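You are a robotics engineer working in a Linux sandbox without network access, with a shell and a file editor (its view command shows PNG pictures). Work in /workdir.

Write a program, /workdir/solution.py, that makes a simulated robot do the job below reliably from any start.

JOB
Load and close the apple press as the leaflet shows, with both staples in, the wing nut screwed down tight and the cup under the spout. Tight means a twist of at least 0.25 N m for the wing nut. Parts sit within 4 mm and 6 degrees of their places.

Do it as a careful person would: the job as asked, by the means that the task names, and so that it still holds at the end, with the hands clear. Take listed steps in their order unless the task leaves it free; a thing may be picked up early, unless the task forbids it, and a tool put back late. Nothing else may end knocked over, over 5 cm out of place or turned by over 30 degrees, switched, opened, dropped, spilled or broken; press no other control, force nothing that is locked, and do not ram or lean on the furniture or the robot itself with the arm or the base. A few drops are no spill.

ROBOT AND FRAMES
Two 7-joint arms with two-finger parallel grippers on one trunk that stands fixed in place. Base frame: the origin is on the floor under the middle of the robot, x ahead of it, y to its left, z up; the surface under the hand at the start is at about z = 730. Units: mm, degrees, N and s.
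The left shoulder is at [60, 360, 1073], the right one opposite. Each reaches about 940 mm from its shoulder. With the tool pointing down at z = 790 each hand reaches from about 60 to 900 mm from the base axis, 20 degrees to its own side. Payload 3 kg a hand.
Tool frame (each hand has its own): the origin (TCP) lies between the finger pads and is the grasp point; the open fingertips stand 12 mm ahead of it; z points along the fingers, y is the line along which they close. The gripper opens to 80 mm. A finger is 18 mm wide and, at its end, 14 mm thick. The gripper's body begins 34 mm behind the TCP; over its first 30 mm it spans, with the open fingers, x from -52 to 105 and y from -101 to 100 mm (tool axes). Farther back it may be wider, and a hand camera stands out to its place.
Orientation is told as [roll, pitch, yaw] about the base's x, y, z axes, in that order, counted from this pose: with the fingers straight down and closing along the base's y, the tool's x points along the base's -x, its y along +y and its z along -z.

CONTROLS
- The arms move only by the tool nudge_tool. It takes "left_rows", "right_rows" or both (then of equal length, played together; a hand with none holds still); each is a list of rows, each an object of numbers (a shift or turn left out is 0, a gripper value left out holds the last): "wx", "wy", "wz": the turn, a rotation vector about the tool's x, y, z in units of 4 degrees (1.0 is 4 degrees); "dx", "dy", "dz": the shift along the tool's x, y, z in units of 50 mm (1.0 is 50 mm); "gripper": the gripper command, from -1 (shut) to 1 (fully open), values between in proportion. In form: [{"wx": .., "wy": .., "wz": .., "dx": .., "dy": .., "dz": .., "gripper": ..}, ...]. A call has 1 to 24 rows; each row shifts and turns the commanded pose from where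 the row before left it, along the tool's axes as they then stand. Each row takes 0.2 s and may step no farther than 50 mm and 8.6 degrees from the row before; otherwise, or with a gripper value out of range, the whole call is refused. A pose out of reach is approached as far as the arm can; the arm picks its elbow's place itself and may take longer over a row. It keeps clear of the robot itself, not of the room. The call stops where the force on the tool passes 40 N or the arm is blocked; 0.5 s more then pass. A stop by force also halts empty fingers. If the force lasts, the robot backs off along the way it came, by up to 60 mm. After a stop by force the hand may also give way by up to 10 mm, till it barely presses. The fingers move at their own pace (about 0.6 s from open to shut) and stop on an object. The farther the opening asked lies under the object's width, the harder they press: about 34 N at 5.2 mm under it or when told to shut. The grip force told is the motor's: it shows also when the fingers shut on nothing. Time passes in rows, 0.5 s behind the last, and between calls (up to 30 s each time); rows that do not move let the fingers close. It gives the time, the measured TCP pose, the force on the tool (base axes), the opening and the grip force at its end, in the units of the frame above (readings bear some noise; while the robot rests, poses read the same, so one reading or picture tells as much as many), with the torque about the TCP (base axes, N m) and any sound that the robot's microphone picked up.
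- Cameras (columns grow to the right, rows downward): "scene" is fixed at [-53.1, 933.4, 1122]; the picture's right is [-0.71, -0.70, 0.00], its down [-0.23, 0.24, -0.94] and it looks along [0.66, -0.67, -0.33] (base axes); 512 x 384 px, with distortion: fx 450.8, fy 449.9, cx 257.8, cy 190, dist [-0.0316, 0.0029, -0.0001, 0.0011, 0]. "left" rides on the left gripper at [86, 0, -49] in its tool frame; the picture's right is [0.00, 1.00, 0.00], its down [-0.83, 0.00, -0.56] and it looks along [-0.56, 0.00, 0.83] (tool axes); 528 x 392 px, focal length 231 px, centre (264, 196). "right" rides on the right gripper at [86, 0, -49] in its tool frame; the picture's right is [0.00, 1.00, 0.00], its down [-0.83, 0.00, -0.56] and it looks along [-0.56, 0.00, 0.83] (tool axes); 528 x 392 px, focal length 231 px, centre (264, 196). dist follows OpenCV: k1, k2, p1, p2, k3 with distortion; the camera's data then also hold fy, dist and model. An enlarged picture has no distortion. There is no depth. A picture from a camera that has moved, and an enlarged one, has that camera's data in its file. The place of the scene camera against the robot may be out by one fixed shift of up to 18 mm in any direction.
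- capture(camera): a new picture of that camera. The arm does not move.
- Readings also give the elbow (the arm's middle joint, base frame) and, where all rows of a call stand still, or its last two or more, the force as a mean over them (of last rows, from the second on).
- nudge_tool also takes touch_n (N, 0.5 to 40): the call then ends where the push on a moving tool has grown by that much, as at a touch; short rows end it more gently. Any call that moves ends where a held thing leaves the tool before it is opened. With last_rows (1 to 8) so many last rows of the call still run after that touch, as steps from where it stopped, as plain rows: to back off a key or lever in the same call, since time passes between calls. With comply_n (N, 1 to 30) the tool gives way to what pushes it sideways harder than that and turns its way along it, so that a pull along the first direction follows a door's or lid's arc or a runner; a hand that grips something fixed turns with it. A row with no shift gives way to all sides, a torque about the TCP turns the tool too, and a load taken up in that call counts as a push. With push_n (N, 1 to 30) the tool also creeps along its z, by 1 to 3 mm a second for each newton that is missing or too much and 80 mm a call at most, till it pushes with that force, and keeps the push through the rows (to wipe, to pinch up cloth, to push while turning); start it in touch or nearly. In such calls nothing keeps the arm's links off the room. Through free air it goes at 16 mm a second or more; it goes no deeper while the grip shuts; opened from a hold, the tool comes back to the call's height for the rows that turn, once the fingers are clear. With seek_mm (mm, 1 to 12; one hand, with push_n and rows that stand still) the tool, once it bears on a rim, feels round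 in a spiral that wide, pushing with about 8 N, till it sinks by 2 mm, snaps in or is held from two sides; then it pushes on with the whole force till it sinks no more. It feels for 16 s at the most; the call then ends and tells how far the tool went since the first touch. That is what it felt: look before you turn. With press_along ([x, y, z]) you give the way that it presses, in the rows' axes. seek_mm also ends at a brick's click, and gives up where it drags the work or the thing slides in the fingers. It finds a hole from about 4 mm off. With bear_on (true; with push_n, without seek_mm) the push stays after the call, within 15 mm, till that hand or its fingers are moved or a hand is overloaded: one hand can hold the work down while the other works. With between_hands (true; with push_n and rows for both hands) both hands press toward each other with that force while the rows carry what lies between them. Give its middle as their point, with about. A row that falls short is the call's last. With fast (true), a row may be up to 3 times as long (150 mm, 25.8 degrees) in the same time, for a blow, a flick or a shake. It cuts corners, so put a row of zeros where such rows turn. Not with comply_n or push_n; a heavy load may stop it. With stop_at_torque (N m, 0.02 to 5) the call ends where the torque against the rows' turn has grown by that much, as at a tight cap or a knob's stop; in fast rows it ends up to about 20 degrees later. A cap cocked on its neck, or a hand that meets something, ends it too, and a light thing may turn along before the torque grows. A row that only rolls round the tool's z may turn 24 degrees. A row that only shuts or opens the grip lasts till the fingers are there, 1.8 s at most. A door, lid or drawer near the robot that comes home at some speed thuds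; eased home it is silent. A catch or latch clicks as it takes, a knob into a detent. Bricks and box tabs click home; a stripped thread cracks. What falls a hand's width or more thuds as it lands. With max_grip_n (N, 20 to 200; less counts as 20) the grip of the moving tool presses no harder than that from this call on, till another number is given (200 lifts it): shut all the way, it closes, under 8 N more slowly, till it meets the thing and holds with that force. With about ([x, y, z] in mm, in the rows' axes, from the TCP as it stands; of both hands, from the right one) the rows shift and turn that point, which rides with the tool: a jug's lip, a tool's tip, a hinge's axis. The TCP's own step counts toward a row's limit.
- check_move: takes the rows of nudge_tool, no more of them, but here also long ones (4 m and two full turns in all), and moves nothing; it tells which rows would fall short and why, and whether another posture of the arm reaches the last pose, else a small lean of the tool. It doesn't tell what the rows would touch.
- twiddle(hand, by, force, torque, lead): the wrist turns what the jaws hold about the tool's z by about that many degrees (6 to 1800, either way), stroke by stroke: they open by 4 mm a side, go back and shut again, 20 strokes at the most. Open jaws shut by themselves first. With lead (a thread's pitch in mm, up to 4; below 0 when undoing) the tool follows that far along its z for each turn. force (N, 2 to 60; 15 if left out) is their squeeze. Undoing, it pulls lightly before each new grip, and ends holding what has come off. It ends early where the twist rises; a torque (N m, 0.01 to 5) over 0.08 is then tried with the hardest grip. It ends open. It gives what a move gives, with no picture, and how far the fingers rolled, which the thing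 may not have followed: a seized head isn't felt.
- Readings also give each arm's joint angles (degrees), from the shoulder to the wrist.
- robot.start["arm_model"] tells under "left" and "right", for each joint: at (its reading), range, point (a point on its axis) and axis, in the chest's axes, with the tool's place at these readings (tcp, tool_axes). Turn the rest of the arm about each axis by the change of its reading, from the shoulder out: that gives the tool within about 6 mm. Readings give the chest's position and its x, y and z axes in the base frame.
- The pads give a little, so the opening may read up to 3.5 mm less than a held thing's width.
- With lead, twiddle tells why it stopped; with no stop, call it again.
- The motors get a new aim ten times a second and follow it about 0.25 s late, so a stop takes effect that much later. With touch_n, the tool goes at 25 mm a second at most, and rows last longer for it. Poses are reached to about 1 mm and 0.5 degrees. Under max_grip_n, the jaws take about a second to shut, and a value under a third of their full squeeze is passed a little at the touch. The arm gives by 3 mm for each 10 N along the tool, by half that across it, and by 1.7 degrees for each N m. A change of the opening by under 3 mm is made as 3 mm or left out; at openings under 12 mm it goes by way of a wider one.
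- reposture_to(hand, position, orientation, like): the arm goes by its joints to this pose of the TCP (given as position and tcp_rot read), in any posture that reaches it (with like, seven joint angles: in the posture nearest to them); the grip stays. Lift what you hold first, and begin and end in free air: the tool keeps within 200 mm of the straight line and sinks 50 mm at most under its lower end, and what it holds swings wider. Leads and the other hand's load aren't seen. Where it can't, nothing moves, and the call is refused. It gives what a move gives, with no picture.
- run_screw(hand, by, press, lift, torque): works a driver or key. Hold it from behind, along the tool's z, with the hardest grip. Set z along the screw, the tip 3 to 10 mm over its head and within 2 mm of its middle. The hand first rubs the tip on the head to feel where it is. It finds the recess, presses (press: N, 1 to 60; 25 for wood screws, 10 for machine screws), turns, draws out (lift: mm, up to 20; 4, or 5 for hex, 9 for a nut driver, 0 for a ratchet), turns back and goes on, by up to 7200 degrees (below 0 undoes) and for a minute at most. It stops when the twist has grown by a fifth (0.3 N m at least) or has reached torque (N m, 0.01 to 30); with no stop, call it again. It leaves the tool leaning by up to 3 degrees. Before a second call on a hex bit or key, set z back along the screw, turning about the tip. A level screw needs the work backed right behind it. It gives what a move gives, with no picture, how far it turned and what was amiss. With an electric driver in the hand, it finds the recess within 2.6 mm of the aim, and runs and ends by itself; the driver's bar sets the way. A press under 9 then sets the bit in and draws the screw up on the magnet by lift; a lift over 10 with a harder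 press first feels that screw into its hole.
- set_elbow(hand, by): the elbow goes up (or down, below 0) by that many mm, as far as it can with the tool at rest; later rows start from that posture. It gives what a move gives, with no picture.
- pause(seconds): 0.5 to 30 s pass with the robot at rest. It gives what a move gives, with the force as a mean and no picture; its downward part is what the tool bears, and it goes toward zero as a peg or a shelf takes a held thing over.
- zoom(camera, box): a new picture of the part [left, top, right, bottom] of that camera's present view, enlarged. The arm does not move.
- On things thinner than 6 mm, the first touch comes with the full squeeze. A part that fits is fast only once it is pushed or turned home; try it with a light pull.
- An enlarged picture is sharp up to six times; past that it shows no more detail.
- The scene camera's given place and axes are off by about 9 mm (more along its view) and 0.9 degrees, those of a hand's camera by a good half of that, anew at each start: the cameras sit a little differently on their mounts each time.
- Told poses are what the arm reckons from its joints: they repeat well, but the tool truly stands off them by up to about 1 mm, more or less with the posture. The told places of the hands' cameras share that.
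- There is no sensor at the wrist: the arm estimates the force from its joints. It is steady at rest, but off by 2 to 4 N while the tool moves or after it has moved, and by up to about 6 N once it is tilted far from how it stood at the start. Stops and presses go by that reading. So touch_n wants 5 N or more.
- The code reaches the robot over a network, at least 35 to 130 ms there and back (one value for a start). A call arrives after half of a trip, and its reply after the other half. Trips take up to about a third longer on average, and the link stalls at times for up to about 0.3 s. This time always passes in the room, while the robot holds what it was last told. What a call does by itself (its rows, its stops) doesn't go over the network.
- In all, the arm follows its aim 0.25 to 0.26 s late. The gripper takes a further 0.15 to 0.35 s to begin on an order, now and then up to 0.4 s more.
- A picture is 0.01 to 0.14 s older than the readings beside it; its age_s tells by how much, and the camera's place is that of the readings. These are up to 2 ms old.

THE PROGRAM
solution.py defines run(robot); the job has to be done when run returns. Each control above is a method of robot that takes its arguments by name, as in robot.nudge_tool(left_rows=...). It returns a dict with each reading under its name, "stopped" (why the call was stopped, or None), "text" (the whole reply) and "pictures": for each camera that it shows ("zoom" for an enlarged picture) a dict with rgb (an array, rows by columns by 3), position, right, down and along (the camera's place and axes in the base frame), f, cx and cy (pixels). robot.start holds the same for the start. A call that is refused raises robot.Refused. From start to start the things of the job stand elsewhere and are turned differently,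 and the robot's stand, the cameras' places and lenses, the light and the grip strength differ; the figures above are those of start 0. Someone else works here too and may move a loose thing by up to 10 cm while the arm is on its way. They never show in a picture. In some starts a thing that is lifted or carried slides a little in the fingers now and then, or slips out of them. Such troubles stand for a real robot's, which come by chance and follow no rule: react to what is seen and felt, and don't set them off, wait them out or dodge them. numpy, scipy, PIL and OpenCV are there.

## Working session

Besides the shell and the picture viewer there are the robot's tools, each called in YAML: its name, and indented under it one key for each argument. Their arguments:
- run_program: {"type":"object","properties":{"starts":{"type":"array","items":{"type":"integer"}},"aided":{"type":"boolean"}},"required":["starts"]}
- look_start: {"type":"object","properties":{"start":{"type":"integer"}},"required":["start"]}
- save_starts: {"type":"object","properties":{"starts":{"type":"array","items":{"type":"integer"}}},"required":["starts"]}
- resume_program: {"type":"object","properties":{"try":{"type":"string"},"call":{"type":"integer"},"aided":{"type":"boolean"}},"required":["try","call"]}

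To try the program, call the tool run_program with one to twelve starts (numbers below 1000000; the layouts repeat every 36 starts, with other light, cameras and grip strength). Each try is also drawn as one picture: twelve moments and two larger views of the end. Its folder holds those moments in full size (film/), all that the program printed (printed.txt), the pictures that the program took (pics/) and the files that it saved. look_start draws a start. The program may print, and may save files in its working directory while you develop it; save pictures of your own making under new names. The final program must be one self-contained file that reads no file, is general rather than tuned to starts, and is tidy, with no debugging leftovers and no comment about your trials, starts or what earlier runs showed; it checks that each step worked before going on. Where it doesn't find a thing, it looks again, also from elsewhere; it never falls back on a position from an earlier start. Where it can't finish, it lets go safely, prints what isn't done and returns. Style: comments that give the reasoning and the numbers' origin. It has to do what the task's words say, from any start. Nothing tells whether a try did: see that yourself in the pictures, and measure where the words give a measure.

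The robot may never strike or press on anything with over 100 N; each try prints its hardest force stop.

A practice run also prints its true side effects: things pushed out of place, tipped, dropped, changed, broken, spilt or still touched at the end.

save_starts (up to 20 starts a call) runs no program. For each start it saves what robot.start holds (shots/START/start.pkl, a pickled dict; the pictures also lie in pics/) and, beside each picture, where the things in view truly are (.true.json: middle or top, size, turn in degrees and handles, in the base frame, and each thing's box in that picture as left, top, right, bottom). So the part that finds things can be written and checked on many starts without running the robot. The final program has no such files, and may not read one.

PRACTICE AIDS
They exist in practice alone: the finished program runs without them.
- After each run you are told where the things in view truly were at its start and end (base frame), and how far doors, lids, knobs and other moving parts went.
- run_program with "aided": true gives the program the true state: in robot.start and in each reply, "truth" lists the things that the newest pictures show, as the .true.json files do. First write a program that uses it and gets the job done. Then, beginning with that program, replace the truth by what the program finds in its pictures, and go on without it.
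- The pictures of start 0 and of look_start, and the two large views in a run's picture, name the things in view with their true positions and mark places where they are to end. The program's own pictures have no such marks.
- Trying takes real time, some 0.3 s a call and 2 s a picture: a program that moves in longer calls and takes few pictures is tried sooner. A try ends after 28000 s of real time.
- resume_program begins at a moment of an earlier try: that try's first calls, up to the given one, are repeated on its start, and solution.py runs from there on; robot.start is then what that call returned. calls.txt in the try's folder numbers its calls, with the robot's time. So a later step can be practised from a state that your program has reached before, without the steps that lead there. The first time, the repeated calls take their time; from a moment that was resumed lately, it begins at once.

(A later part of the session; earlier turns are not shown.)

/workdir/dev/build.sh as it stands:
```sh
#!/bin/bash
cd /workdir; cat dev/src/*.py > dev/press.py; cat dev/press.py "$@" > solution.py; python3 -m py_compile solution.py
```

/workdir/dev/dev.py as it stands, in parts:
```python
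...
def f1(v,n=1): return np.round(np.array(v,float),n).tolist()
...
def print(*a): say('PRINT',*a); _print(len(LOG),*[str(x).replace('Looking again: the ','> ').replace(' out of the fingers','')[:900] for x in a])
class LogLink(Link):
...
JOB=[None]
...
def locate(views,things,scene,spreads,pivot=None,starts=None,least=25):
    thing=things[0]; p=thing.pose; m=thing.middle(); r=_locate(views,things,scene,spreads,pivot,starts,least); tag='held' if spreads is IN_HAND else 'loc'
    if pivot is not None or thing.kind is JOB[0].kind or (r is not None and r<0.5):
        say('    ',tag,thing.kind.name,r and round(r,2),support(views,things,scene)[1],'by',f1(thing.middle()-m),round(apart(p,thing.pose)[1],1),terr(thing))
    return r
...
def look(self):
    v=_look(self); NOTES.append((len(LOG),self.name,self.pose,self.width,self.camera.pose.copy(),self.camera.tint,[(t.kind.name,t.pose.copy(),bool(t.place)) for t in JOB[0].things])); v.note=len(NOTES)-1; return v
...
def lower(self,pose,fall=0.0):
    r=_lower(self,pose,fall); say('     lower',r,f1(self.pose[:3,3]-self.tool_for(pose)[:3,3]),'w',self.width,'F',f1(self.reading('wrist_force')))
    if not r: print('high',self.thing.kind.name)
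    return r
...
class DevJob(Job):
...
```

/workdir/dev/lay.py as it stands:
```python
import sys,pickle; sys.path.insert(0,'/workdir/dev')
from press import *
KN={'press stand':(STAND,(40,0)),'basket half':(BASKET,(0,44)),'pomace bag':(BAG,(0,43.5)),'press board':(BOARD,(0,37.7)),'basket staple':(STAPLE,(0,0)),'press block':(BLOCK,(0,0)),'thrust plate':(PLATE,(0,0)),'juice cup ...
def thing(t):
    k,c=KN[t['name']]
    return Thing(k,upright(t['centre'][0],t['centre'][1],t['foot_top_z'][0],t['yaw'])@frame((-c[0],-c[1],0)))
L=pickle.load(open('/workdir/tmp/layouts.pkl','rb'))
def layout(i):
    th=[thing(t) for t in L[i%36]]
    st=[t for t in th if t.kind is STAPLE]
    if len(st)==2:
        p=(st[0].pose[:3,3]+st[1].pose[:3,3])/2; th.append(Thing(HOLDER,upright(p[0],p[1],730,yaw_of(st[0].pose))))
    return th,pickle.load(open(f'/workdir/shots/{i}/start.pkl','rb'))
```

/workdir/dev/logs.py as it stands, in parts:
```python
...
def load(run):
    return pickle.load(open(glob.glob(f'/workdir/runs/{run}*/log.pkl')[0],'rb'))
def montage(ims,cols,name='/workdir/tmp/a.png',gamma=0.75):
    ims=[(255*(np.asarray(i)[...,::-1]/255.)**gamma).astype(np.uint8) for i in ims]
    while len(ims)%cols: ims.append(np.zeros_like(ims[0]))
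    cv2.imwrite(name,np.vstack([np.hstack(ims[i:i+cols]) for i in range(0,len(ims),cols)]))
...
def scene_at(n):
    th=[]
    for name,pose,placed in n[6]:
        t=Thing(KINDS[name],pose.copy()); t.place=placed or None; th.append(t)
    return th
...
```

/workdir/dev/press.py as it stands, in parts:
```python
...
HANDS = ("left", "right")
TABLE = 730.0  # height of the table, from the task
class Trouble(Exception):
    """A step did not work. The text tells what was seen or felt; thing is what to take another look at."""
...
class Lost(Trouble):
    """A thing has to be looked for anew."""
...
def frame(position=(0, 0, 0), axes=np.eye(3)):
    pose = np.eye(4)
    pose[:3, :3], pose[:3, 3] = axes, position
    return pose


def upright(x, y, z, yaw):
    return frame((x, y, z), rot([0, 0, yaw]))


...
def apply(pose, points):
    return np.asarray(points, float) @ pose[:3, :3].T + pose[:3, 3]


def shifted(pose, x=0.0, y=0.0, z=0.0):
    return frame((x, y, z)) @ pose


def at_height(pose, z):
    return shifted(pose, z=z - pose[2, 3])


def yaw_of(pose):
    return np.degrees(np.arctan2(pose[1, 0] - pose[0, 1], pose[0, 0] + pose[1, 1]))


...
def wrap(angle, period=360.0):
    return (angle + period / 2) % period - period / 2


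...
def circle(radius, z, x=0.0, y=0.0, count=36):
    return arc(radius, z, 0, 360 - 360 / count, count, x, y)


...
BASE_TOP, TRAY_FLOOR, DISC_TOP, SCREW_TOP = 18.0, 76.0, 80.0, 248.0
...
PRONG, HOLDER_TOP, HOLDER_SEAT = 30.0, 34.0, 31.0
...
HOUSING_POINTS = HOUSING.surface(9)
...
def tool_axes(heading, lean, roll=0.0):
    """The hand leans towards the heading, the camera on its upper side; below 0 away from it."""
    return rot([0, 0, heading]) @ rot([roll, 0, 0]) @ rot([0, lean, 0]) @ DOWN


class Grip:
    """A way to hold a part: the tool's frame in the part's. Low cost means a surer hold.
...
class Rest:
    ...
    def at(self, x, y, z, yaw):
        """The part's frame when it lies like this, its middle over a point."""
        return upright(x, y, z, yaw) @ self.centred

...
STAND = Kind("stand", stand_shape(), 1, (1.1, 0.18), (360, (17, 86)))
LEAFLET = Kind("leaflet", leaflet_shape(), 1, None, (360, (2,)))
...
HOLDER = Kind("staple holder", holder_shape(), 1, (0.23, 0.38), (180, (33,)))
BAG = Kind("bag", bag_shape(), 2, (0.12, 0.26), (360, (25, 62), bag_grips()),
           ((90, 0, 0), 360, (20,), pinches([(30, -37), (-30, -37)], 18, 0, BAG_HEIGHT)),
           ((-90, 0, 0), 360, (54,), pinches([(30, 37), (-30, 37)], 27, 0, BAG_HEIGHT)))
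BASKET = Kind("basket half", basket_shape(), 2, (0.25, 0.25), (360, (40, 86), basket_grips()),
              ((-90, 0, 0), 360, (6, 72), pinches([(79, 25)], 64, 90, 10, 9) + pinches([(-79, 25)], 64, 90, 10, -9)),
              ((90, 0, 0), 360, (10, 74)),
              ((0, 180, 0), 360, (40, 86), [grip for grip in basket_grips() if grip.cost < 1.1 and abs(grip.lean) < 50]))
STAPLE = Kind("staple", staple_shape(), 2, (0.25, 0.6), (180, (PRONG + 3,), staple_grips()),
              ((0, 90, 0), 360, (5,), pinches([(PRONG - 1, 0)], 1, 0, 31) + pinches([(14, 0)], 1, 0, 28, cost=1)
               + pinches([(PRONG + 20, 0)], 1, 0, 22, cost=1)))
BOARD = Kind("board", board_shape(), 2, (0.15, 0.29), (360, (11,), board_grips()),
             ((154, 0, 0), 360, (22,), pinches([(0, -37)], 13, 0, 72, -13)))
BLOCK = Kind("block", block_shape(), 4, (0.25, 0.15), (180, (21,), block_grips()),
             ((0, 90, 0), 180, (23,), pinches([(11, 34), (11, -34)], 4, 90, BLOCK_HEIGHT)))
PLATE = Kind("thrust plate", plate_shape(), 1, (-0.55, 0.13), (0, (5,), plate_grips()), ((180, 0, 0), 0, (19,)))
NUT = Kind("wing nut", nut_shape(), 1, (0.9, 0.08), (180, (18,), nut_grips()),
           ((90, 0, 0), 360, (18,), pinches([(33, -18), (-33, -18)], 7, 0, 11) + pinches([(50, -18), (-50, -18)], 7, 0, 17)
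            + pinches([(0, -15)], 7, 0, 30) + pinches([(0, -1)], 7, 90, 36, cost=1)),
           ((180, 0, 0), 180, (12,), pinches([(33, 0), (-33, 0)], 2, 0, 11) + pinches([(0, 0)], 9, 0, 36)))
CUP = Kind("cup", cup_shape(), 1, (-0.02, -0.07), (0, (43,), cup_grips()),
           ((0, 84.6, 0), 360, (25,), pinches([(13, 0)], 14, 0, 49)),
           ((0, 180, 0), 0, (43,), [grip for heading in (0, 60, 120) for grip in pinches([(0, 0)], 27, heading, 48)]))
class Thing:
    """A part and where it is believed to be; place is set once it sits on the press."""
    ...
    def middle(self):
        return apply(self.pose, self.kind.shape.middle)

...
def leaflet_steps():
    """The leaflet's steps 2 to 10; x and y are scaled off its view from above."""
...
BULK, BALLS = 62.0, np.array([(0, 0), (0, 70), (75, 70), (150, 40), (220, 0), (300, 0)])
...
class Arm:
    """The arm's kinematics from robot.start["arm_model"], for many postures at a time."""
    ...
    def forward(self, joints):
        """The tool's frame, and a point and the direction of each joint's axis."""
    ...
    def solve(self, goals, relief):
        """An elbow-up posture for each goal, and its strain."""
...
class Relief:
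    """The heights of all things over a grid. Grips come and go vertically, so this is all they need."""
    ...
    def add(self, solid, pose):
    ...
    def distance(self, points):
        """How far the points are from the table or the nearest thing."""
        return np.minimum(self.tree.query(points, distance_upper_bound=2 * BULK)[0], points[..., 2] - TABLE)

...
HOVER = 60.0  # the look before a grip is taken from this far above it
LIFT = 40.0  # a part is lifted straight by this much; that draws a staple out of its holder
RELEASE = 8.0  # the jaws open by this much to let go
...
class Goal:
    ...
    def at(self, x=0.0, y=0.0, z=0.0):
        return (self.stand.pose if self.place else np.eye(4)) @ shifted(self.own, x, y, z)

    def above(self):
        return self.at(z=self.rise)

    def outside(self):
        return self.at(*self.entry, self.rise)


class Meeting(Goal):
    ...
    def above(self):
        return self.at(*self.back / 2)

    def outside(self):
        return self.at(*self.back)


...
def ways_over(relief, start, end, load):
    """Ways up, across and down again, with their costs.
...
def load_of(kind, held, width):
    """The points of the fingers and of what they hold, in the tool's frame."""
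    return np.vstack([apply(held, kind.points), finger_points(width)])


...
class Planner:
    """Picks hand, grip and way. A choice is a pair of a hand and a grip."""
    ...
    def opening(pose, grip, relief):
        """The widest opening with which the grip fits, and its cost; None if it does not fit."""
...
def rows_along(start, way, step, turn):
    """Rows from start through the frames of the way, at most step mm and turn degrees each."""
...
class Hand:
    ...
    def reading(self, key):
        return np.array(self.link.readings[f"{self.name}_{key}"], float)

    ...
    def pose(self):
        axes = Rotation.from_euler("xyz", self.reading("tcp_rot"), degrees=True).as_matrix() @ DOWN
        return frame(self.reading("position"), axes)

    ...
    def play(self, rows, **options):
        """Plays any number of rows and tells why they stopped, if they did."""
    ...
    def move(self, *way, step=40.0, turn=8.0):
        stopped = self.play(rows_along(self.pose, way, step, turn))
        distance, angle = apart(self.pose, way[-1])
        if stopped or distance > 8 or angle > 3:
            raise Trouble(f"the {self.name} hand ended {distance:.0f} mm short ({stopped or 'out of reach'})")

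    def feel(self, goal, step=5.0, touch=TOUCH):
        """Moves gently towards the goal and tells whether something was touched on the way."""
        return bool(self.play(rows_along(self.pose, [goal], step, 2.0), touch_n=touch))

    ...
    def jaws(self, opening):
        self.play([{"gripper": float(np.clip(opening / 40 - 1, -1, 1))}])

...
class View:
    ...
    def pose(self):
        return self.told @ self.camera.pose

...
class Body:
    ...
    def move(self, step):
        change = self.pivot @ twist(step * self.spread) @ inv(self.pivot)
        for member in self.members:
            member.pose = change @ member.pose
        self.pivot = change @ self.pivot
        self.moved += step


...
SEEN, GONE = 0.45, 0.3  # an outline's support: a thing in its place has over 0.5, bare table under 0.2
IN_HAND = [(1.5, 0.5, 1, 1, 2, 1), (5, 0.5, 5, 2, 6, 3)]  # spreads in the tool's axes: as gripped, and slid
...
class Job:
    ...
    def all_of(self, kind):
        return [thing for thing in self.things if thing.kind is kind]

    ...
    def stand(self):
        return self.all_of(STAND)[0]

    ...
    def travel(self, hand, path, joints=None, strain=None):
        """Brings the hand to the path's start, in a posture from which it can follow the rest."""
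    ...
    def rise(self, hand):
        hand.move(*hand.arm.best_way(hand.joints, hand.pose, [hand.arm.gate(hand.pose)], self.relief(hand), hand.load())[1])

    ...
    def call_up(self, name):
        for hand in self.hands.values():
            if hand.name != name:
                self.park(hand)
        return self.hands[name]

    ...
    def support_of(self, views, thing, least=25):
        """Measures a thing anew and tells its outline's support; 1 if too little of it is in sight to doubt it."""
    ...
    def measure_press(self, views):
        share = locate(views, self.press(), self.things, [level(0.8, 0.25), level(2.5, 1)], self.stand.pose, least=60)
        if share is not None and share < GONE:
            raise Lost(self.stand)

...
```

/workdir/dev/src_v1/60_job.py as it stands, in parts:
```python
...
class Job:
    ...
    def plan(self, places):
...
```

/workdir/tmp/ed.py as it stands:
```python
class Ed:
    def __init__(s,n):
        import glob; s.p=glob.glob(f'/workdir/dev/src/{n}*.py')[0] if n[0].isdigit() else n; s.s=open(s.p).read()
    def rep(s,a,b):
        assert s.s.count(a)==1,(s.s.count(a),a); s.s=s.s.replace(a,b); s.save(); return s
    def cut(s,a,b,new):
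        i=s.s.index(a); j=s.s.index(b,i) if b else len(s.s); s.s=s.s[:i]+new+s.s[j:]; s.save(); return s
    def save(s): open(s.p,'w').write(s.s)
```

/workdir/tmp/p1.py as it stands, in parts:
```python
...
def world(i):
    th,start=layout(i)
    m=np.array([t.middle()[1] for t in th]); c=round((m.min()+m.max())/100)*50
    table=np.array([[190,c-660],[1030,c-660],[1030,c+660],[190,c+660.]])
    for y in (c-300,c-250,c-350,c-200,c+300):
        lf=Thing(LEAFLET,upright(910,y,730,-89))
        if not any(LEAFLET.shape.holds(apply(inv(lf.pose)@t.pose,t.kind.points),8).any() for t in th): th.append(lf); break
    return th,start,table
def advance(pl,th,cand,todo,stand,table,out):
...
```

```bash
cd /workdir; export OMP_NUM_THREADS=1 OPENBLAS_NUM_THREADS=1
cat > tmp/q3.py <<'E'
import sys; sys.path.insert(0,'/workdir/dev')
from lay import *
for i in (3,33):
    th,start=layout(i)
    print(i,[(t.kind.name,np.round(t.middle()[:2]).tolist(),round(yaw_of(t.pose))) for t in th])
print(L[3][0])
print([ (i,[np.round(t.middle()[:2]).tolist() for t in layout(i)[0] if t.middle()[0]>860]) for i in range(36)])
E
python3 tmp/q3.py
```

```text
3 [('stand', [405.0, 205.0], 171), ('basket half', [408.0, 539.0], -81), ('bag', [876.0, 292.0], -150), ('board', [643.0, -98.0], -99), ('staple', [677.0, 644.0], -96), ('block', [385.0, -64.0], 169), ('block', [671.0, -249.0], 137), ('basket half', [593.0, 468.0], -115), ('bag', [792.0, 487.0], 94), ('board', [764.0, -52.0], -88), ('staple', [615.0, 651.0], -96), ('block', [625.0, 99.0], -175), ('block', [385.0, -220.0], 164), ('thrust plate', [551.0, -292.0], 153), ('cup', [590.0, 786.0], 38), ('wing nut', [769.0, -270.0], -82), ('staple holder', [646.0, 648.0], -96)]
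33 [('stand', [674.0, 182.0], -88), ('basket half', [425.0, 365.0], 13), ('bag', [914.0, 257.0], 33), ('board', [694.0, -63.0], -92), ('staple', [686.0, 646.0], -121), ('block', [464.0, 181.0], -96), ('block', [548.0, -275.0], 142), ('basket half', [743.0, 473.0], -90), ('bag', [882.0, 682.0], 167), ('board', [797.0, -72.0], -90), ('staple', [633.0, 678.0], -121), ('block', [488.0, -52.0], -88), ('block', [509.0, -151.0], 109), ('thrust plate', [698.0, -222.0], -101), ('cup', [572.0, 522.0], 103), ('wing nut', [684.0, -348.0], -127), ('staple holder', [660.0, 662.0], -121)]
{'name': 'press stand', 'centre': [405.0, 205.0, 854.0], 'size': [300.0, 220.0, 248.0], 'yaw': 171.0, 'tilt': 0, 'foot_top_z': [730.0, 978.0], 'box': [497, 105, 528, 153]}
[(0, []), (1, []), (2, [[896.0, 547.0]]), (3, [[876.0, 292.0]]), (4, [[884.0, 513.0]]), (5, []), (6, []), (7, []), (8, [[919.0, 243.0]]), (9, []), (10, [[866.0, 421.0]]), (11, []), (12, []), (13, []), (14, []), (15, [[879.0, 299.0]]), (16, [[864.0, 296.0]]), (17, [[869.0, 540.0]]), (18, []), (19, [[864.0, 292.0]]), (20, [[864.0, 561.0]]), (21, []), (22, [[930.0, 490.0]]), (23, []), (24, [[929.0, 368.0]]), (25, [[867.0, 578.0]]), (26, []), (27, []), (28, []), (29, [[869.0, 120.0]]), (30, []), (31, []), (32, []), (33, [[914.0, 257.0], [882.0, 682.0]]), (34, [[879.0, 312.0], [877.0, 545.0]]), (35, [[885.0, 624.0]])]
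```

```bash
cd /workdir; export OMP_NUM_THREADS=1 OPENBLAS_NUM_THREADS=1; cat > dev/exp.py <<'E'

def run(robot):
    JOB[0]=job=DevJob(LogLink(robot))
    def th(kind,x,y,z,yaw,c=(0,0)): return Thing(kind,upright(x,y,z,yaw)@frame((-c[0],-c[1],0)))
    job.things=[th(STAND,405,205,730,171,(40,0)),th(LEAFLET,910,-100,730,-89),th(HOLDER,646,648,730,-96)]
    bag=th(BAG,792,487,730,94,(0,43.5)); block=th(BLOCK,625,99,730,-175); cup=th(CUP,590,786,730,38); basket=th(BASKET,408,539,730,-81,(0,44))
    job.things+=[bag,block,cup,basket,th(BASKET,593,468,730,-115,(0,44)),th(BAG,876,292,730,-150,(0,43.5))]
    hand=job.hands['left']
    def tr(name,near):
        hand.look(); c=[t for t in hand.link.truth if t['name']==name]
        t=min(c,key=lambda t:norm(np.array(t['centre'][:2])-near[:2])); return t['centre'],t['yaw'],t['tilt']
    def drag(name,p,d,heading=0,lean=0,force=8):
        p=np.array(p,float); tool=frame(p+[0,0,12*np.cos(np.radians(lean))+9*abs(np.sin(np.radians(lean)))],tool_axes(heading,lean))
        job.travel(hand,[shifted(tool,z=60)]); hand.jaws(0); a=tr(name,p)
        t=hand.feel(shifted(tool,z=-6),step=3); z=hand.pose[2,3]-tool[2,3]
        down=(hand.pose[:3,:3].T@[0,0,-1]).tolist()
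        s=hand.play(rows_along(hand.pose,[shifted(hand.pose,*d)],6,3),push_n=force,press_along=down); F=f1(hand.reading('wrist_force')); z2=hand.pose[2,3]-tool[2,3]
        hand.move(shifted(hand.pose,z=60)); b=tr(name,p+[*d,0])
        print(name,'touch',t,round(z,1),round(z2,1),'d',d,'F',F,s,a,'->',b)
    try:
        for h in job.hands.values(): h.move(at_height(h.pose,TABLE+370))
        job.call_up('left')
        drag('pomace bag',[792,487+45,804],(0,60))
        drag('pomace bag',[792,547,804],(-50,0),lean=-20)
        drag('press block',[625,99,752],(50,0))
        drag('press block',[675,99+35,752],(0,50),lean=25)
        drag('juice cup',[590+25,786,774],(40,0))
        # staple onto the table
        tool=frame((677,644,734+41+12),tool_axes(-96+180,0)); job.travel(hand,[shifted(tool,z=60)]); hand.jaws(45); hand.move(tool,step=10); hand.jaws(0)
        hand.move(shifted(hand.pose,z=50)); hand.move(shifted(hand.pose,x=60,y=110)); hand.move(shifted(hand.pose,z=-48),step=10); hand.jaws(70); hand.move(shifted(hand.pose,z=60)); hand.play([{}]*5)
        c=tr('basket staple',np.array([737,754,0])); print(c)
        drag('basket staple',[c[0][0],c[0][1],737],(-40,0))
        c=tr('basket staple',np.array([700,754,0]))
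        drag('basket staple',[c[0][0],c[0][1],737],(0,40),lean=25)
        job.rise(hand)
    except Exception: print(traceback.format_exc()[-900:])
E
./dev/build.sh dev/dev.py dev/exp.py
```

```text
(no output)
```

run_program:
  starts: [3]
  aided: true

```text
start 3: the program ran to its end; ended at 98 s after 58 calls; force stops 1, the hardest at 40 N; side effects: none; picture: runs/023_start3/film.png
truly, at the start (base frame, mm): press stand middle [405.0, 205.0, 854.0], turned 171.0 degrees; basket half middle [409.0, 539.0, 774.0], turned -81.0 degrees; pomace bag middle [876.0, 292.0, 767.0], turned -150.0 degrees; press board middle [643.0, -98.0, 744.0], turned -99.0 degrees; basket staple middle [677.0, 644.0, 764.0], turned -96.0 degrees; press block middle [385.0, -64.0, 741.0], turned 169.0 degrees; press block middle [671.0, -249.0, 741.0], turned 137.0 degrees; basket half middle [594.0, 468.0, 774.0], turned -115.0 degrees; pomace bag middle [792.0, 487.0, 767.0], turned 94.0 degrees; press board middle [764.0, -52.0, 744.0], turned -88.0 degrees; basket staple middle [615.0, 651.0, 764.0], turned -96.0 degrees; press block middle [625.0, 99.0, 741.0], turned -175.0 degrees; press block middle [385.0, -220.0, 741.0], turned 164.0 degrees; thrust plate middle [551.0, -292.0, 740.0], turned 153.0 degrees; juice cup middle [590.0, 786.0, 752.0], turned 38.0 degrees; wing nut middle [769.0, -270.0, 745.0], turned -82.0 degrees
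truly, at the end (base frame, mm): press stand middle [405.0, 205.0, 854.0], turned 171.0 degrees; basket half middle [409.0, 539.0, 774.0], turned -81.0 degrees; pomace bag middle [876.0, 292.0, 767.0], turned -150.0 degrees; press board middle [643.0, -98.0, 744.0], turned -99.0 degrees; basket staple middle [741.0, 789.0, 734.0], turned 84.0 degrees; press block middle [385.0, -64.0, 741.0], turned 169.0 degrees; press block middle [671.0, -249.0, 741.0], turned 137.0 degrees; basket half middle [594.0, 468.0, 774.0], turned -115.0 degrees; pomace bag middle [805.0, 546.0, 767.0], turned 89.0 degrees; press board middle [764.0, -52.0, 744.0], turned -88.0 degrees; basket staple middle [615.0, 651.0, 764.0], turned -96.0 degrees; press block middle [658.0, 148.0, 741.0], turned -175.0 degrees; press block middle [385.0, -220.0, 741.0], turned 164.0 degrees; thrust plate middle [551.0, -292.0, 740.0], turned 153.0 degrees; juice cup middle [592.0, 792.0, 752.0], turned 35.0 degrees; wing nut middle [769.0, -270.0, 745.0], turned -82.0 degrees
13 pomace bag touch True 1.2 1.1 d (0, 60) F [1.8, -2.6, 8.4] None ([792.0, 487.0, 767.0], 94.0, 0) -> ([793.0, 544.0, 767.0], 94.0, 0)
21 pomace bag touch True 1.4 0.0 d (-50, 0) F [0.8, 0.9, 6.0] None ([793.0, 544.0, 767.0], 94.0, 0) -> ([805.0, 546.0, 767.0], 89.0, 0)
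29 press block touch True 1.1 1.1 d (50, 0) F [0.9, -0.4, 1.8] stopped in row 9 (left hand): the force on the tool passed its limit at 40 N (the readings are from after the stop); the commanded pose is now the measured one ([625.0, 99.0, 741.0], -175.0, 0) -> ([657.0, 98.0, 741.0], -175.0, 0)
37 press block touch False -3.6 -4.0 d (0, 50) F [2.1, -1.9, 3.9] None ([657.0, 98.0, 741.0], -175.0, 0) -> ([658.0, 148.0, 741.0], -175.0, 0)
46 juice cup touch True 1.3 -10.2 d (40, 0) F [1.0, 0.9, 0.7] None ([590.0, 786.0, 752.0], 38.0, 0) -> ([592.0, 792.0, 752.0], 35.0, 0)
58 ([741.0, 789.0, 734.0], 84.0, 92)
58 Traceback (most recent call last):
  File "solution.py", line 2257, in run
    drag('basket staple',[c[0][0],c[0][1],737],(-40,0))
    ~~~~^^^^^^^^^^^^^^^^^^^^^^^^^^^^^^^^^^^^^^^^^^^^^^^
  File "solution.py", line 2239, in drag
    job.travel(hand,[shifted(tool,z=60)]); hand.jaws(0); a=tr(name,p)
    ~~~~~~~~~~^^^^^^^^^^^^^^^^^^^^^^^^^^^
  File "solution.py", line 1680, in travel
    raise Trouble(f"the {hand.name} hand finds no way")
<run_path>.Trouble: the left hand finds no way
```

```bash
cd /workdir; export OMP_NUM_THREADS=1 OPENBLAS_NUM_THREADS=1
cat > tmp/q4.py <<'E'
import sys; sys.path.insert(0,'/workdir/dev')
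from logs import *
LOG,NOTES,AM,MARKS=load('022_start105')
th=scene_at([n for n in NOTES if n[0]>=266][1])
start=dict(layout(33)[1]); start['arm_model']=AM
pl=Planner({h:Arm(start,h) for h in HANDS})
bag=[t for t in th if t.kind is BAG and not t.place][0]
print([(t.kind.name,f1(t.pose[:2,3],0),round(yaw_of(t.pose))) for t in th if t.kind in (STAND,LEAFLET,BAG)])
rel=Relief(th)
G=[]
for x, heading, lean in itertools.product((0, 26, -26, 44, -44,56,-56), (0, 180), (0,-15,15, -30, 30, 45,-45,60)):
    back, wedge = np.sqrt(72 ** 2 - x ** 2), np.degrees(np.arcsin(x / 72)) / 2
    for roll, skew in itertools.product((0, 12, -12, 22, -22,32,-32), (0, 15, -15, 30, -30)):
      for tip in (54,62):
        g=Grip(x, (15 + back) / 2, tip, heading, lean, back - 14, abs(x) / 25, roll, skew - wedge, exact=False); g.tag=(x,tip,heading,lean,roll,skew); G.append(g)
fit_=[g for g in G if pl.opening(bag.pose,g,rel)]
print(len(G),len(fit_))
arm=pl.arms['left']
tools=np.array([bag.pose@g.tool for g in fit_])
j,s=arm.solve(tools,rel); j0,s0=arm.solve(tools,Relief([]))
print('free',np.isfinite(s0).sum(),'with',np.isfinite(s).sum())
for k in np.argsort(s)[:25]: print(fit_[k].tag,round(s[k],1),f1(j[k],0))
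_, points, axes = arm.forward(j0)
gap = rel.distance(points[:, 5, None] + arm.balls @ axes[:, 4:6]).min(1) - BULK
ok=np.isfinite(s0)
print([(fit_[k].tag,round(gap[k])) for k in np.argsort(-np.where(ok,gap,-99))[:20]])
E
python3 tmp/q4.py
```

```text
[('leaflet', [948.0, -102.0], -88), ('bag', [702.0, 236.0], 91), ('bag', [938.0, 223.0], 33), ('stand', [701.0, 236.0], -89)]
7840 3000
free 222 with 2
(-56, 62, 180, -15, 32, -15) 2.0 [2.0, 71.0, 6.0, 50.0, 35.0, 52.0, -158.0]
(-56, 62, 0, 15, -32, -15) 2.0 [2.0, 71.0, 6.0, 50.0, 35.0, 52.0, 22.0]
(-56, 62, 180, -15, -32, 0) inf [38.0, 99.0, 120.0, 36.0, 138.0, 163.0, 119.0]
(-56, 62, 180, -15, -32, 15) inf [50.0, 97.0, 150.0, 36.0, 127.0, 159.0, 119.0]
(-56, 54, 180, 15, 0, 0) inf [16.0, 81.0, -12.0, 36.0, -3.0, 67.0, -105.0]
(-56, 62, 180, 15, 0, 0) inf [16.0, 81.0, -11.0, 36.0, -3.0, 67.0, -105.0]
(-56, 54, 180, 15, 0, 15) inf [18.0, 76.0, -13.0, 36.0, -2.0, 70.0, -91.0]
(-56, 62, 180, 15, 0, 15) inf [18.0, 76.0, -13.0, 36.0, -2.0, 70.0, -91.0]
(-56, 54, 180, 15, 0, -15) inf [13.0, 75.0, -2.0, 39.0, -12.0, 58.0, -117.0]
(-56, 54, 180, -15, -12, 15) inf [6.0, 93.0, 13.0, 36.0, 0.0, 110.0, -97.0]
(-56, 62, 180, -15, -12, 15) inf [6.0, 93.0, 13.0, 36.0, 0.0, 111.0, -97.0]
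(-56, 62, 180, -15, -12, -15) inf [9.0, 99.0, 5.0, 36.0, 0.0, 136.0, -125.0]
(-56, 62, 180, -15, -12, -30) inf [10.0, 99.0, 0.0, 36.0, 0.0, 146.0, -140.0]
(-56, 62, 180, -15, 22, -15) inf [-1.0, 80.0, 18.0, 36.0, 9.0, 64.0, -141.0]
(-56, 62, 180, -15, -22, 0) inf [10.0, 99.0, 76.0, 36.0, 95.0, 179.0, 69.0]
(-56, 54, 180, -15, -22, 15) inf [7.0, 99.0, 66.0, 36.0, 64.0, 179.0, 37.0]
(-56, 62, 180, -15, -22, 15) inf [7.0, 99.0, 66.0, 36.0, 64.0, 179.0, 36.0]
(-56, 62, 180, -15, 0, -15) inf [6.0, 91.0, 11.0, 36.0, 1.0, 99.0, -129.0]
(-56, 54, 180, -15, 0, 30) inf [2.0, 77.0, 13.0, 36.0, 3.0, 69.0, -87.0]
(-56, 62, 180, -15, 0, 30) inf [3.0, 76.0, 11.0, 36.0, 4.0, 69.0, -87.0]
(-56, 62, 180, -15, 0, -30) inf [7.0, 92.0, 9.0, 36.0, 0.0, 106.0, -143.0]
(-56, 62, 180, -15, 12, -15) inf [0.0, 78.0, 17.0, 36.0, 2.0, 73.0, -134.0]
(-56, 62, 180, -15, 12, -30) inf [4.0, 89.0, 17.0, 36.0, 1.0, 90.0, -147.0]
(-56, 54, 180, -15, -12, 0) inf [8.0, 96.0, 9.0, 36.0, 0.0, 122.0, -111.0]
(-56, 62, 180, -15, -12, 0) inf [8.0, 95.0, 9.0, 36.0, 0.0, 123.0, -111.0]
[((-56, 62, 0, 15, -32, -15), 15), ((-56, 62, 180, -15, 32, -15), 15), ((-56, 54, 0, 15, -32, -15), 9), ((-56, 62, 0, -30, 0, 0), 8), ((-56, 62, 180, 30, 0, 0), 8), ((-26, 62, 0, 15, -32, 15), 7), ((-26, 62, 180, -15, 32, 15), 7), ((-44, 62, 0, 0, -22, -30), 4), ((-44, 62, 180, 0, 22, -30), 4), ((-26, 54, 0, 15, -32, 15), 2), ((-26, 54, 180, -15, 32, 15), 2), ((26, 62, 0, -45, -32, -30), 1), ((-44, 62, 180, 30, -12, -15), 1), ((-44, 54, 180, 30, -12, -15), 1), ((-44, 62, 180, 30, -22, -30), -1), ((-44, 54, 180, 30, -22, -30), -2), ((-44, 54, 180, 0, 22, -30), -4), ((26, 54, 0, -45, -32, -30), -4), ((-44, 62, 0, 0, -22, -15), -6), ((-44, 62, 180, 0, 22, -15), -6)]
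```

```bash
cd /workdir; export OMP_NUM_THREADS=1 OPENBLAS_NUM_THREADS=1; cat > tmp/q5.py <<'E'
import sys,glob,os; sys.path.insert(0,'/workdir/dev')
from logs import *
for p in sorted(glob.glob('/workdir/runs/0[12]*/log.pkl')):
    run=p.split('/')[-2]
    if run<'018': continue
    D=pickle.load(open(p,'rb')); LOG=D[0]; s=int(run.split('start')[1])
    known=[(t['name'],np.array(t['centre']),t['yaw']) for t in L[s%36]]
    out=[]; tools=[]; seen=set()
    for i,(tool,a,d) in enumerate(LOG):
        for h in HANDS:
            if d.get(h+'_position') and d.get(h+'_position')[2]<840: tools.append(d[h+'_position'][:2])
        if tool!='capture': continue
        for t in d.get('truth',[]):
            c=np.array(t['centre']); ks=[k for k in known if k[0]==t['name']]
            if not ks: continue
            k=min(ks,key=lambda k:norm(k[1]-c)); dist=norm(k[1]-c)
            if 8<dist<110 and abs(c[2]-k[1][2])<2 and t['tilt']<3 and (t['name'],tuple(k[1])) not in seen:
                seen.add((t['name'],tuple(k[1])))
                near=min([norm(np.array(x)-k[1][:2]) for x in tools],default=999)
                if near>60: out.append(f"{t['name']}@{i+1} {dist:.0f}mm {wrap(t['yaw']-k[2]):.0f}deg")
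    print(run,len(LOG),out)
E
python3 tmp/q5.py
```

```text
018_start40 51 []
018_start41 415 []
018_start42 129 []
018_start43 108 ['press stand@105 37mm -6deg']
018_start44 358 ['pomace bag@39 71mm -3deg']
018_start45 245 ['press stand@244 9mm 1deg']
018_start47 457 []
018_start48 321 []
019_start39 998 []
019_start41 1802 []
019_start43 764 []
019_start47 945 []
021_start3 981 []
022_start102 693 []
022_start105 416 ['press stand@90 30mm -1deg']
022_start96 1078 []
022_start97 727 []
```

```bash
cd /workdir; export OMP_NUM_THREADS=1 OPENBLAS_NUM_THREADS=1; cat > tmp/q6.py <<'E'
import sys; sys.path.insert(0,'/workdir/dev'); sys.path.insert(0,'/workdir/tmp')
from lay import *
from p1 import world
im=np.full((6*200,6*260,3),255,np.uint8); gaps={}
col={STAND:(0,0,200),BAG:(0,160,200),BASKET:(0,90,160),BOARD:(80,200,200),BLOCK:(40,40,80),PLATE:(0,140,0),NUT:(200,0,200),CUP:(160,160,160),HOLDER:(200,100,0),STAPLE:(0,0,0),LEAFLET:(220,220,220)}
for i in range(36):
    th,start,table=world(i); ox,oy=(i%6)*260,(i//6)*200
    for t in th:
        for s in t.kind.shape.solids:
            p=apply(t.pose,s.corners); px=np.c_[ox+(1000-p[:,1])/6.2,oy+(1100-p[:,0])/6.2]
            cv2.fillConvexPoly(im,cv2.convexHull(np.int32(px)),col[t.kind])
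    cv2.putText(im,str(i),(ox+3,oy+14),0,0.5,(0,0,0)); cv2.rectangle(im,(ox,oy),(ox+260,oy+200),(0,0,0))
    for y in (360,-360): cv2.circle(im,(int(ox+(1000-y)/6.2),int(oy+1040/6.2)),4,(0,0,0),-1)
    th=[t for t in th if t.kind not in (STAPLE,LEAFLET)]
    P=[apply(t.pose,t.kind.points)[:,:2] for t in th]
    for a in range(len(th)):
        g=min(cKDTree(P[b]).query(P[a])[0].min() for b in range(len(th)) if b!=a); gaps.setdefault(th[a].kind.name,[]).append(g)
for k,v in gaps.items(): print(k,np.round(np.percentile(v,[0,5,25,50])))
cv2.imwrite('tmp/a.png',im)
E
python3 tmp/q6.py
```

```text
stand [17. 19. 27. 35.]
basket half [22. 23. 38. 57.]
bag [22. 32. 54. 81.]
board [17. 20. 27. 31.]
block [17. 22. 30. 42.]
thrust plate [25. 26. 35. 48.]
cup [25. 33. 53. 86.]
wing nut [19. 26. 39. 48.]
staple holder [22. 24. 39. 46.]
```

View /workdir/tmp/a.png

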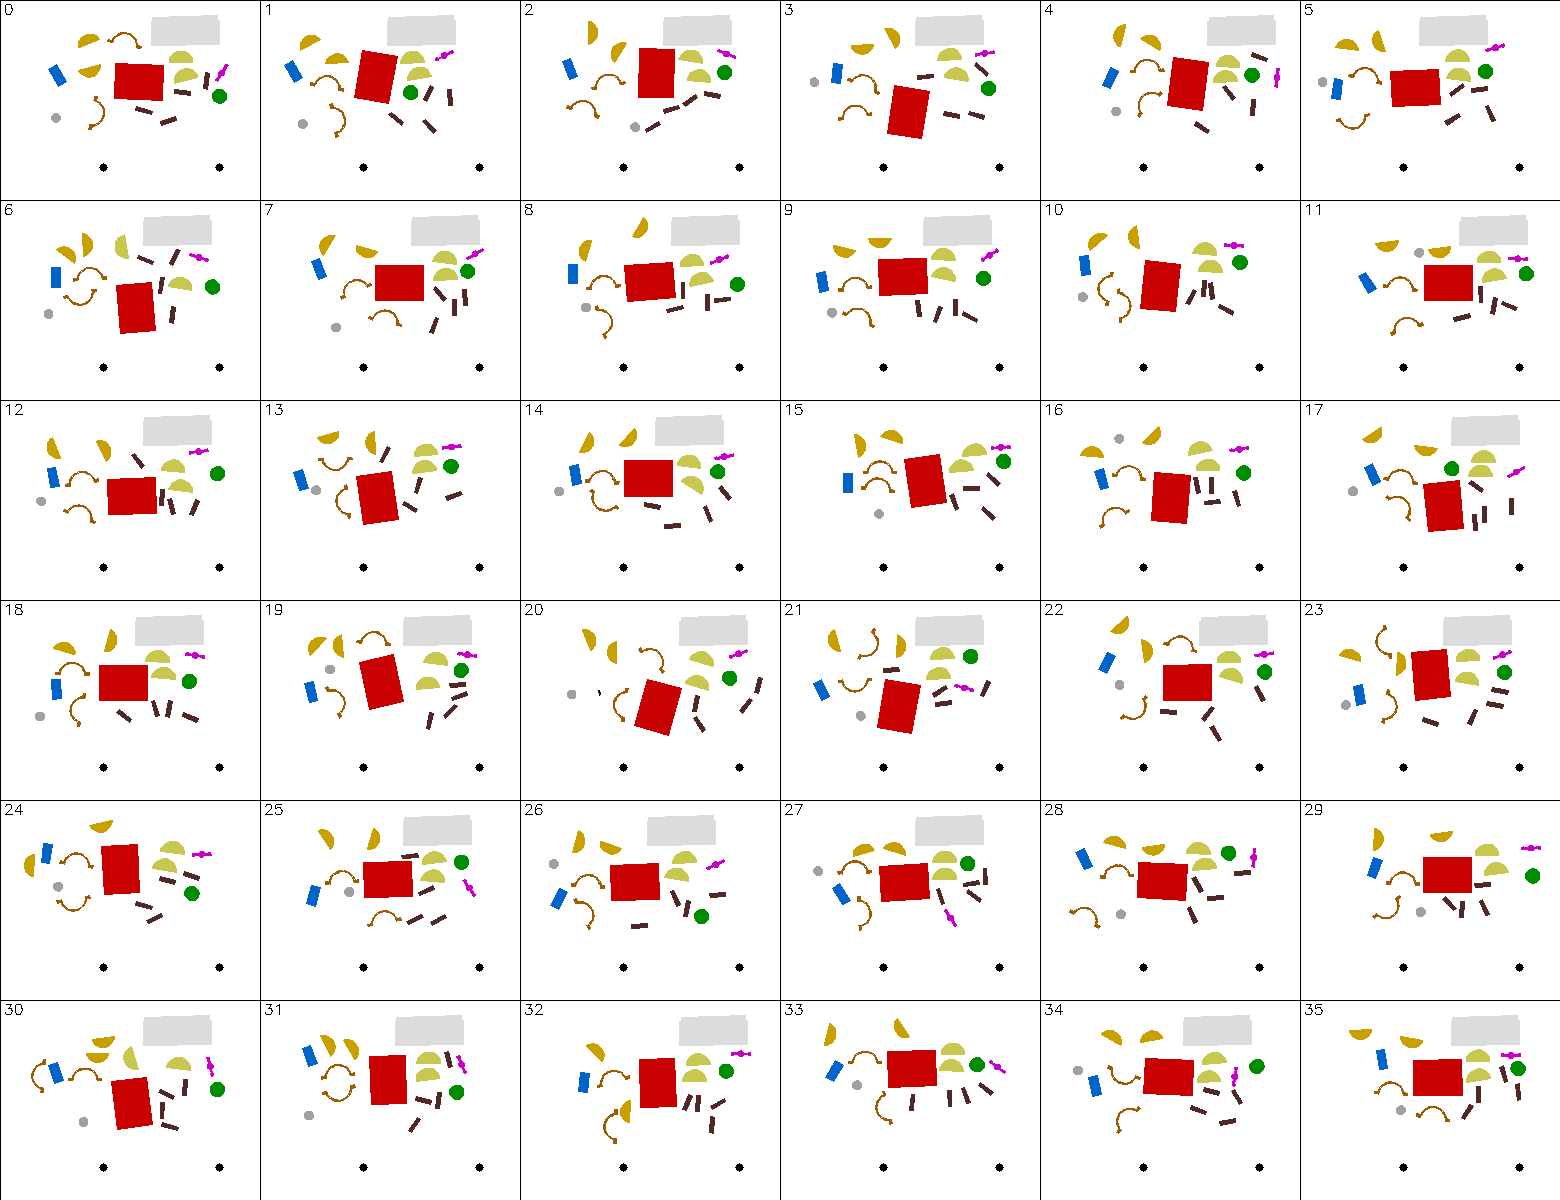

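```bash
cd /workdir; export OMP_NUM_THREADS=1 OPENBLAS_NUM_THREADS=1; cp -r dev/src dev/src_v2; grep -n "seated" dev/src/*.py tmp/p*.py | wc -l; cat > tmp/e1.py <<'E'
import sys,re,glob; sys.path.insert(0,'/workdir/tmp')
from ed import Ed
Ed('20').rep('''    A grip that is rolled or skewed against the part's faces, which may themselves slant, gets
    to more places. The part then turns to lie flat on the pads (seated), so such a grip is not exact.
''','''    A grip that is rolled or skewed against the part's faces, which may themselves slant, gets to more
    places. The part may then turn between the pads, so such a grip is not exact: it only serves to move it aside.
''').rep('''        self.seated = frame((x, y, tip + depth), tool_axes(heading, lean, slant))
''','').rep('''        """Where a skewed grip turns the part to while the jaws shut."""''','''        """Where a skewed grip may turn the part to while the jaws shut."""''').rep('''grip.tool, grip.seated, grip.rest = inv(self.frame) @ grip.tool, inv(self.frame) @ grip.seated, self''','''grip.tool, grip.rest = inv(self.frame) @ grip.tool, self''')
e=Ed('30').rep('''                seated, goal = plan.grip.seated, plan.goal
                take = plan.thing.pose @ plan.grip.tool
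                load = load_of(plan.thing.kind, inv(seated), plan.grip.width)
                for way, cost in ways_over(relief, shifted(take, z=LIFT), goal.outside() @ seated, load):
                    path = [shifted(take, z=HOVER), take, *way, goal.above() @ seated, goal.at() @ seated]
''','''                tool, goal = plan.grip.tool, plan.goal
                take, load = plan.thing.pose @ tool, load_of(plan.thing.kind, inv(tool), plan.grip.span)
                for way, cost in ways_over(relief, shifted(take, z=LIFT), goal.outside() @ tool, load):
                    path = [shifted(take, z=HOVER), take, *way, goal.above() @ tool, goal.at() @ tool]
''').rep('''@ grip.seated, grip.width + RELEASE)''','''@ grip.tool, min(grip.span + RELEASE, 80))''')
e.s=e.s.replace('.seated','.tool'); e.save()
Ed('40').rep('''        if abs(self.width - grip.width) > (4 if grip.exact else 9):
''','''        slack = 4 if grip.exact else 9
        if not grip.width - slack < self.width < grip.span + slack:
''').rep('''    def move(self, *way, step=40.0, turn=8.0):
        stopped = self.play(rows_along(self.pose, way, step, turn))
''','''    def move(self, *way, step=40.0, turn=8.0, **options):
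        stopped = self.play(rows_along(self.pose, way, step, turn), **options)
''')
Ed('60').rep('''        view = hand.look()
        thing, last = hand.thing, hand.thing.pose
        thing.pose = view.tool @ inv(hand.grip.seated)
        share = locate([view], [thing], self.things, IN_HAND, view.tool, [thing.pose, last])
        if share is not None and share < GONE:
            raise Trouble(f"the {thing.kind.name} does not lie in the fingers as it was gripped")
        hand.held = inv(view.tool) @ thing.pose
        return view
''','''        view, thing = hand.look(), hand.thing
        if hand.grip.exact:
            starts = [view.tool @ inv(hand.grip.tool), thing.pose]
            if (locate([view], [thing], self.things, IN_HAND, view.tool, starts) or 1) < GONE:
                raise Trouble(f"the {thing.kind.name} does not lie in the fingers as it was gripped")
            hand.held = inv(view.tool) @ thing.pose
        return view
''').rep('''                down = hand.lower(goal.at(*aside), goal.fall)
''','''                down = hand.lower(goal.at(*aside), goal.fall if goal.place else ASKEW_FALL)
''').rep('''        hand.lower(goal.at())
''','''        hand.lower(goal.at(), ASKEW_FALL)
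''').rep('''OFF_SHIFT, OFF_TURN =''','''ASKEW_FALL = 15.0  # a part that has turned in the fingers touches the table this much sooner
OFF_SHIFT, OFF_TURN =''').rep('''        pace = dict(step=30.0, turn=7.0) if hand.thing else {}
''','').rep('''            return hand.move(*way, **pace)
''','''            return self.follow(hand, way)
''').rep('''        hand.move(*way[::-1], path[0], **pace)
''','''        self.follow(hand, way[::-1] + path[:1])

    def follow(self, hand, way):
        """The stand may have been moved since it was last seen, so the hand nears the screw by feel."""
        points = np.vstack([HOUSING_POINTS, hand.load()])
        gaps = [min([screw_gap(stand, apply(pose, points)) for stand in self.all_of(STAND)] + [MOVED + 16])
                for pose in (hand.pose, *way)]
        for wary, legs in itertools.groupby(zip(np.diff(gaps) < 0, way), key=lambda leg: leg[0]):
            # 12 N are clear of a turning arm's error in force, and well short of what shifts or tips the stand.
            options = dict(step=20.0, touch_n=12.0) if wary else dict(step=30.0, turn=7.0) if hand.thing else {}
            try:
                hand.move(*(pose for _, pose in legs), **options)
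            except Trouble as trouble:
                trouble.thing = trouble.thing or (self.stand if wary else None)
                raise
''').rep('''NEARBY = 210.0  # a thing is moved by 100 mm at most, and one that falls may roll about as far again
''','''MOVED = 100.0  # the most that a thing is moved by, from the task
NEARBY = 2.1 * MOVED  # one that falls may roll about as far again
''').rep('''class Job:
''','''def screw_gap(stand, points):
    """How near to the screw those of the points are that lie lower than its top."""
    local = apply(inv(stand.pose), points)
    return norm(local[local[:, 2] < SCREW_TOP + 8, :2], axis=1).min(initial=np.inf)


class Job:
''').rep('''            if self.support_of(views, thing, least=80) < SEEN:
                self.things.remove(thing)
''','''            within = ((window[0] < thing.middle()[:2]) & (thing.middle()[:2] < window[1])).all()
            if within and self.support_of(views, thing, least=80) < SEEN:
                self.things.remove(thing)
''').rep('''                raise Lost(other)
''','''                raise Lost(other)
        self.measure_press(views)
''')
E
python3 tmp/e1.py; ./dev/build.sh dev/dev.py; grep -n seated dev/src/*.py tmp/p*.py
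cat > tmp/gen.py <<'E'
import sys,time; sys.path.insert(0,'/workdir/dev'); sys.path.insert(0,'/workdir/tmp')
from lay import *
import p1
W=[p1.world(i) for i in range(36)]
POOL={}
for th,_,table in W:
    for t in th: POOL.setdefault(t.kind,[]).append((t.middle()[:2]-[0,table[:,1].mean()],yaw_of(t.pose)))
def gen(seed):
    rng=np.random.default_rng(seed); i=rng.integers(36); th0,start,table=W[i]; c=table[:,1].mean()
    th=[Thing(LEAFLET,upright(rng.uniform(896,950),c-300,730,rng.uniform(-93,-87)))]
    pts=apply(th[0].pose,LEAFLET.points); pts=pts[:,:2]
    for kind in (STAND,BASKET,BAG,BOARD,HOLDER,BLOCK,PLATE,NUT,CUP):
        for _ in range(kind.count):
            tree=cKDTree(pts)
            while 1:
                p,yaw=POOL[kind][rng.integers(len(POOL[kind]))]; p=p+[0,c]+rng.normal(size=2)*(20 if kind is STAND else 30)
                yaw=yaw+rng.normal()*(5 if kind is STAND else 15) if kind is not BAG else rng.uniform(0,360)
                t=Thing(kind,kind.upright.at(*p,730,yaw)); q=apply(t.pose,kind.points)[:,:2]
                if p[0]<935 and norm(p-[60,360*np.sign(p[1])])<885 and tree.query(q)[0].min()>18: break
            th.append(t); pts=np.vstack([pts,q])
            if kind is HOLDER: th+=[Thing(STAPLE,t.pose@frame((0,s*HOLDER_SEAT,4))) for s in (1,-1)]
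    return th,start,table
if __name__=='__main__':
  for i in range(int(sys.argv[1]),int(sys.argv[2])):
    t0=time.time()
    th,start,table=gen(i); pl=Planner({h:Arm(start,h) for h in HANDS}); stand=[t for t in th if t.kind is STAND][0]
    out=[]
    for step in leaflet_steps():
        todo=list(step)
        while todo:
            cand=[t for t in th if t.kind is todo[0].kind and t.place is None]
            if not cand: break
            t=p1.advance(pl,th,cand,todo,stand,table,out)
            if t.detours>6: out.append('LOOP'); t.place=todo.pop(); t.pose=stand.pose@t.place.pose
    print(i,round(time.time()-t0),' '.join(out),flush=True)
E
(python3 tmp/gen.py 0 60 > tmp/g0.txt 2>&1 &) ; (python3 tmp/gen.py 60 120 > tmp/g1.txt 2>&1 &); sleep 420; cat tmp/g0.txt tmp/g1.txt | wc -l; cat tmp/g0.txt tmp/g1.txt | grep -oE "^[0-9]+ [0-9]+|[A-Z]{3,4}[ ]?\[[^]]*\]|LOOP" | tr '\n' ' '
```

```text
15
27
0 29 1 28 2 31 3 24 4 26 5 28 6 32 7 31 8 23 9 30 10 40 11 24 12 35 13 23 60 32 61 31 62 32 63 29 64 23 65 27 66 33 67 29 68 29 69 24 STAP[take 0.0 give 99.0] 70 37 71 32 72 31 
```

```bash
cd /workdir; sleep 570; cat tmp/g0.txt tmp/g1.txt | wc -l
```

```text
67
```

```bash
cd /workdir; sleep 570; cat tmp/g0.txt tmp/g1.txt | wc -l
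```

```text
108
```

```bash
cd /workdir; sleep 300; cat tmp/g0.txt tmp/g1.txt | wc -l; cat tmp/g0.txt tmp/g1.txt | awk '{s=$1; n=0; for(i=3;i<=NF;i++){ if($i ~ /^[A-Z]/){s=s" "$i" "$(i+1)" "$(i+3); n++} else if ($i ~ /\/[1-9][0-9]/) {s=s" "$i; n++} } if(n) print s}'
```

```text
120
4 bag:l0~/10>T
10 bag:l45~/10>T
34 bag:l0~/10>T
36 STAP[take 99.0 0.1]
51 STAP[take 1.4 0.0]
69 STAP[take 0.0 99.0]
97 CUP[take 0.0 99.0]
115 bag:l30~/14>T
117 CUP[take 0.1 99.0]
118 bag:l0~/10>T
119 bag:l-30~/11>T
```

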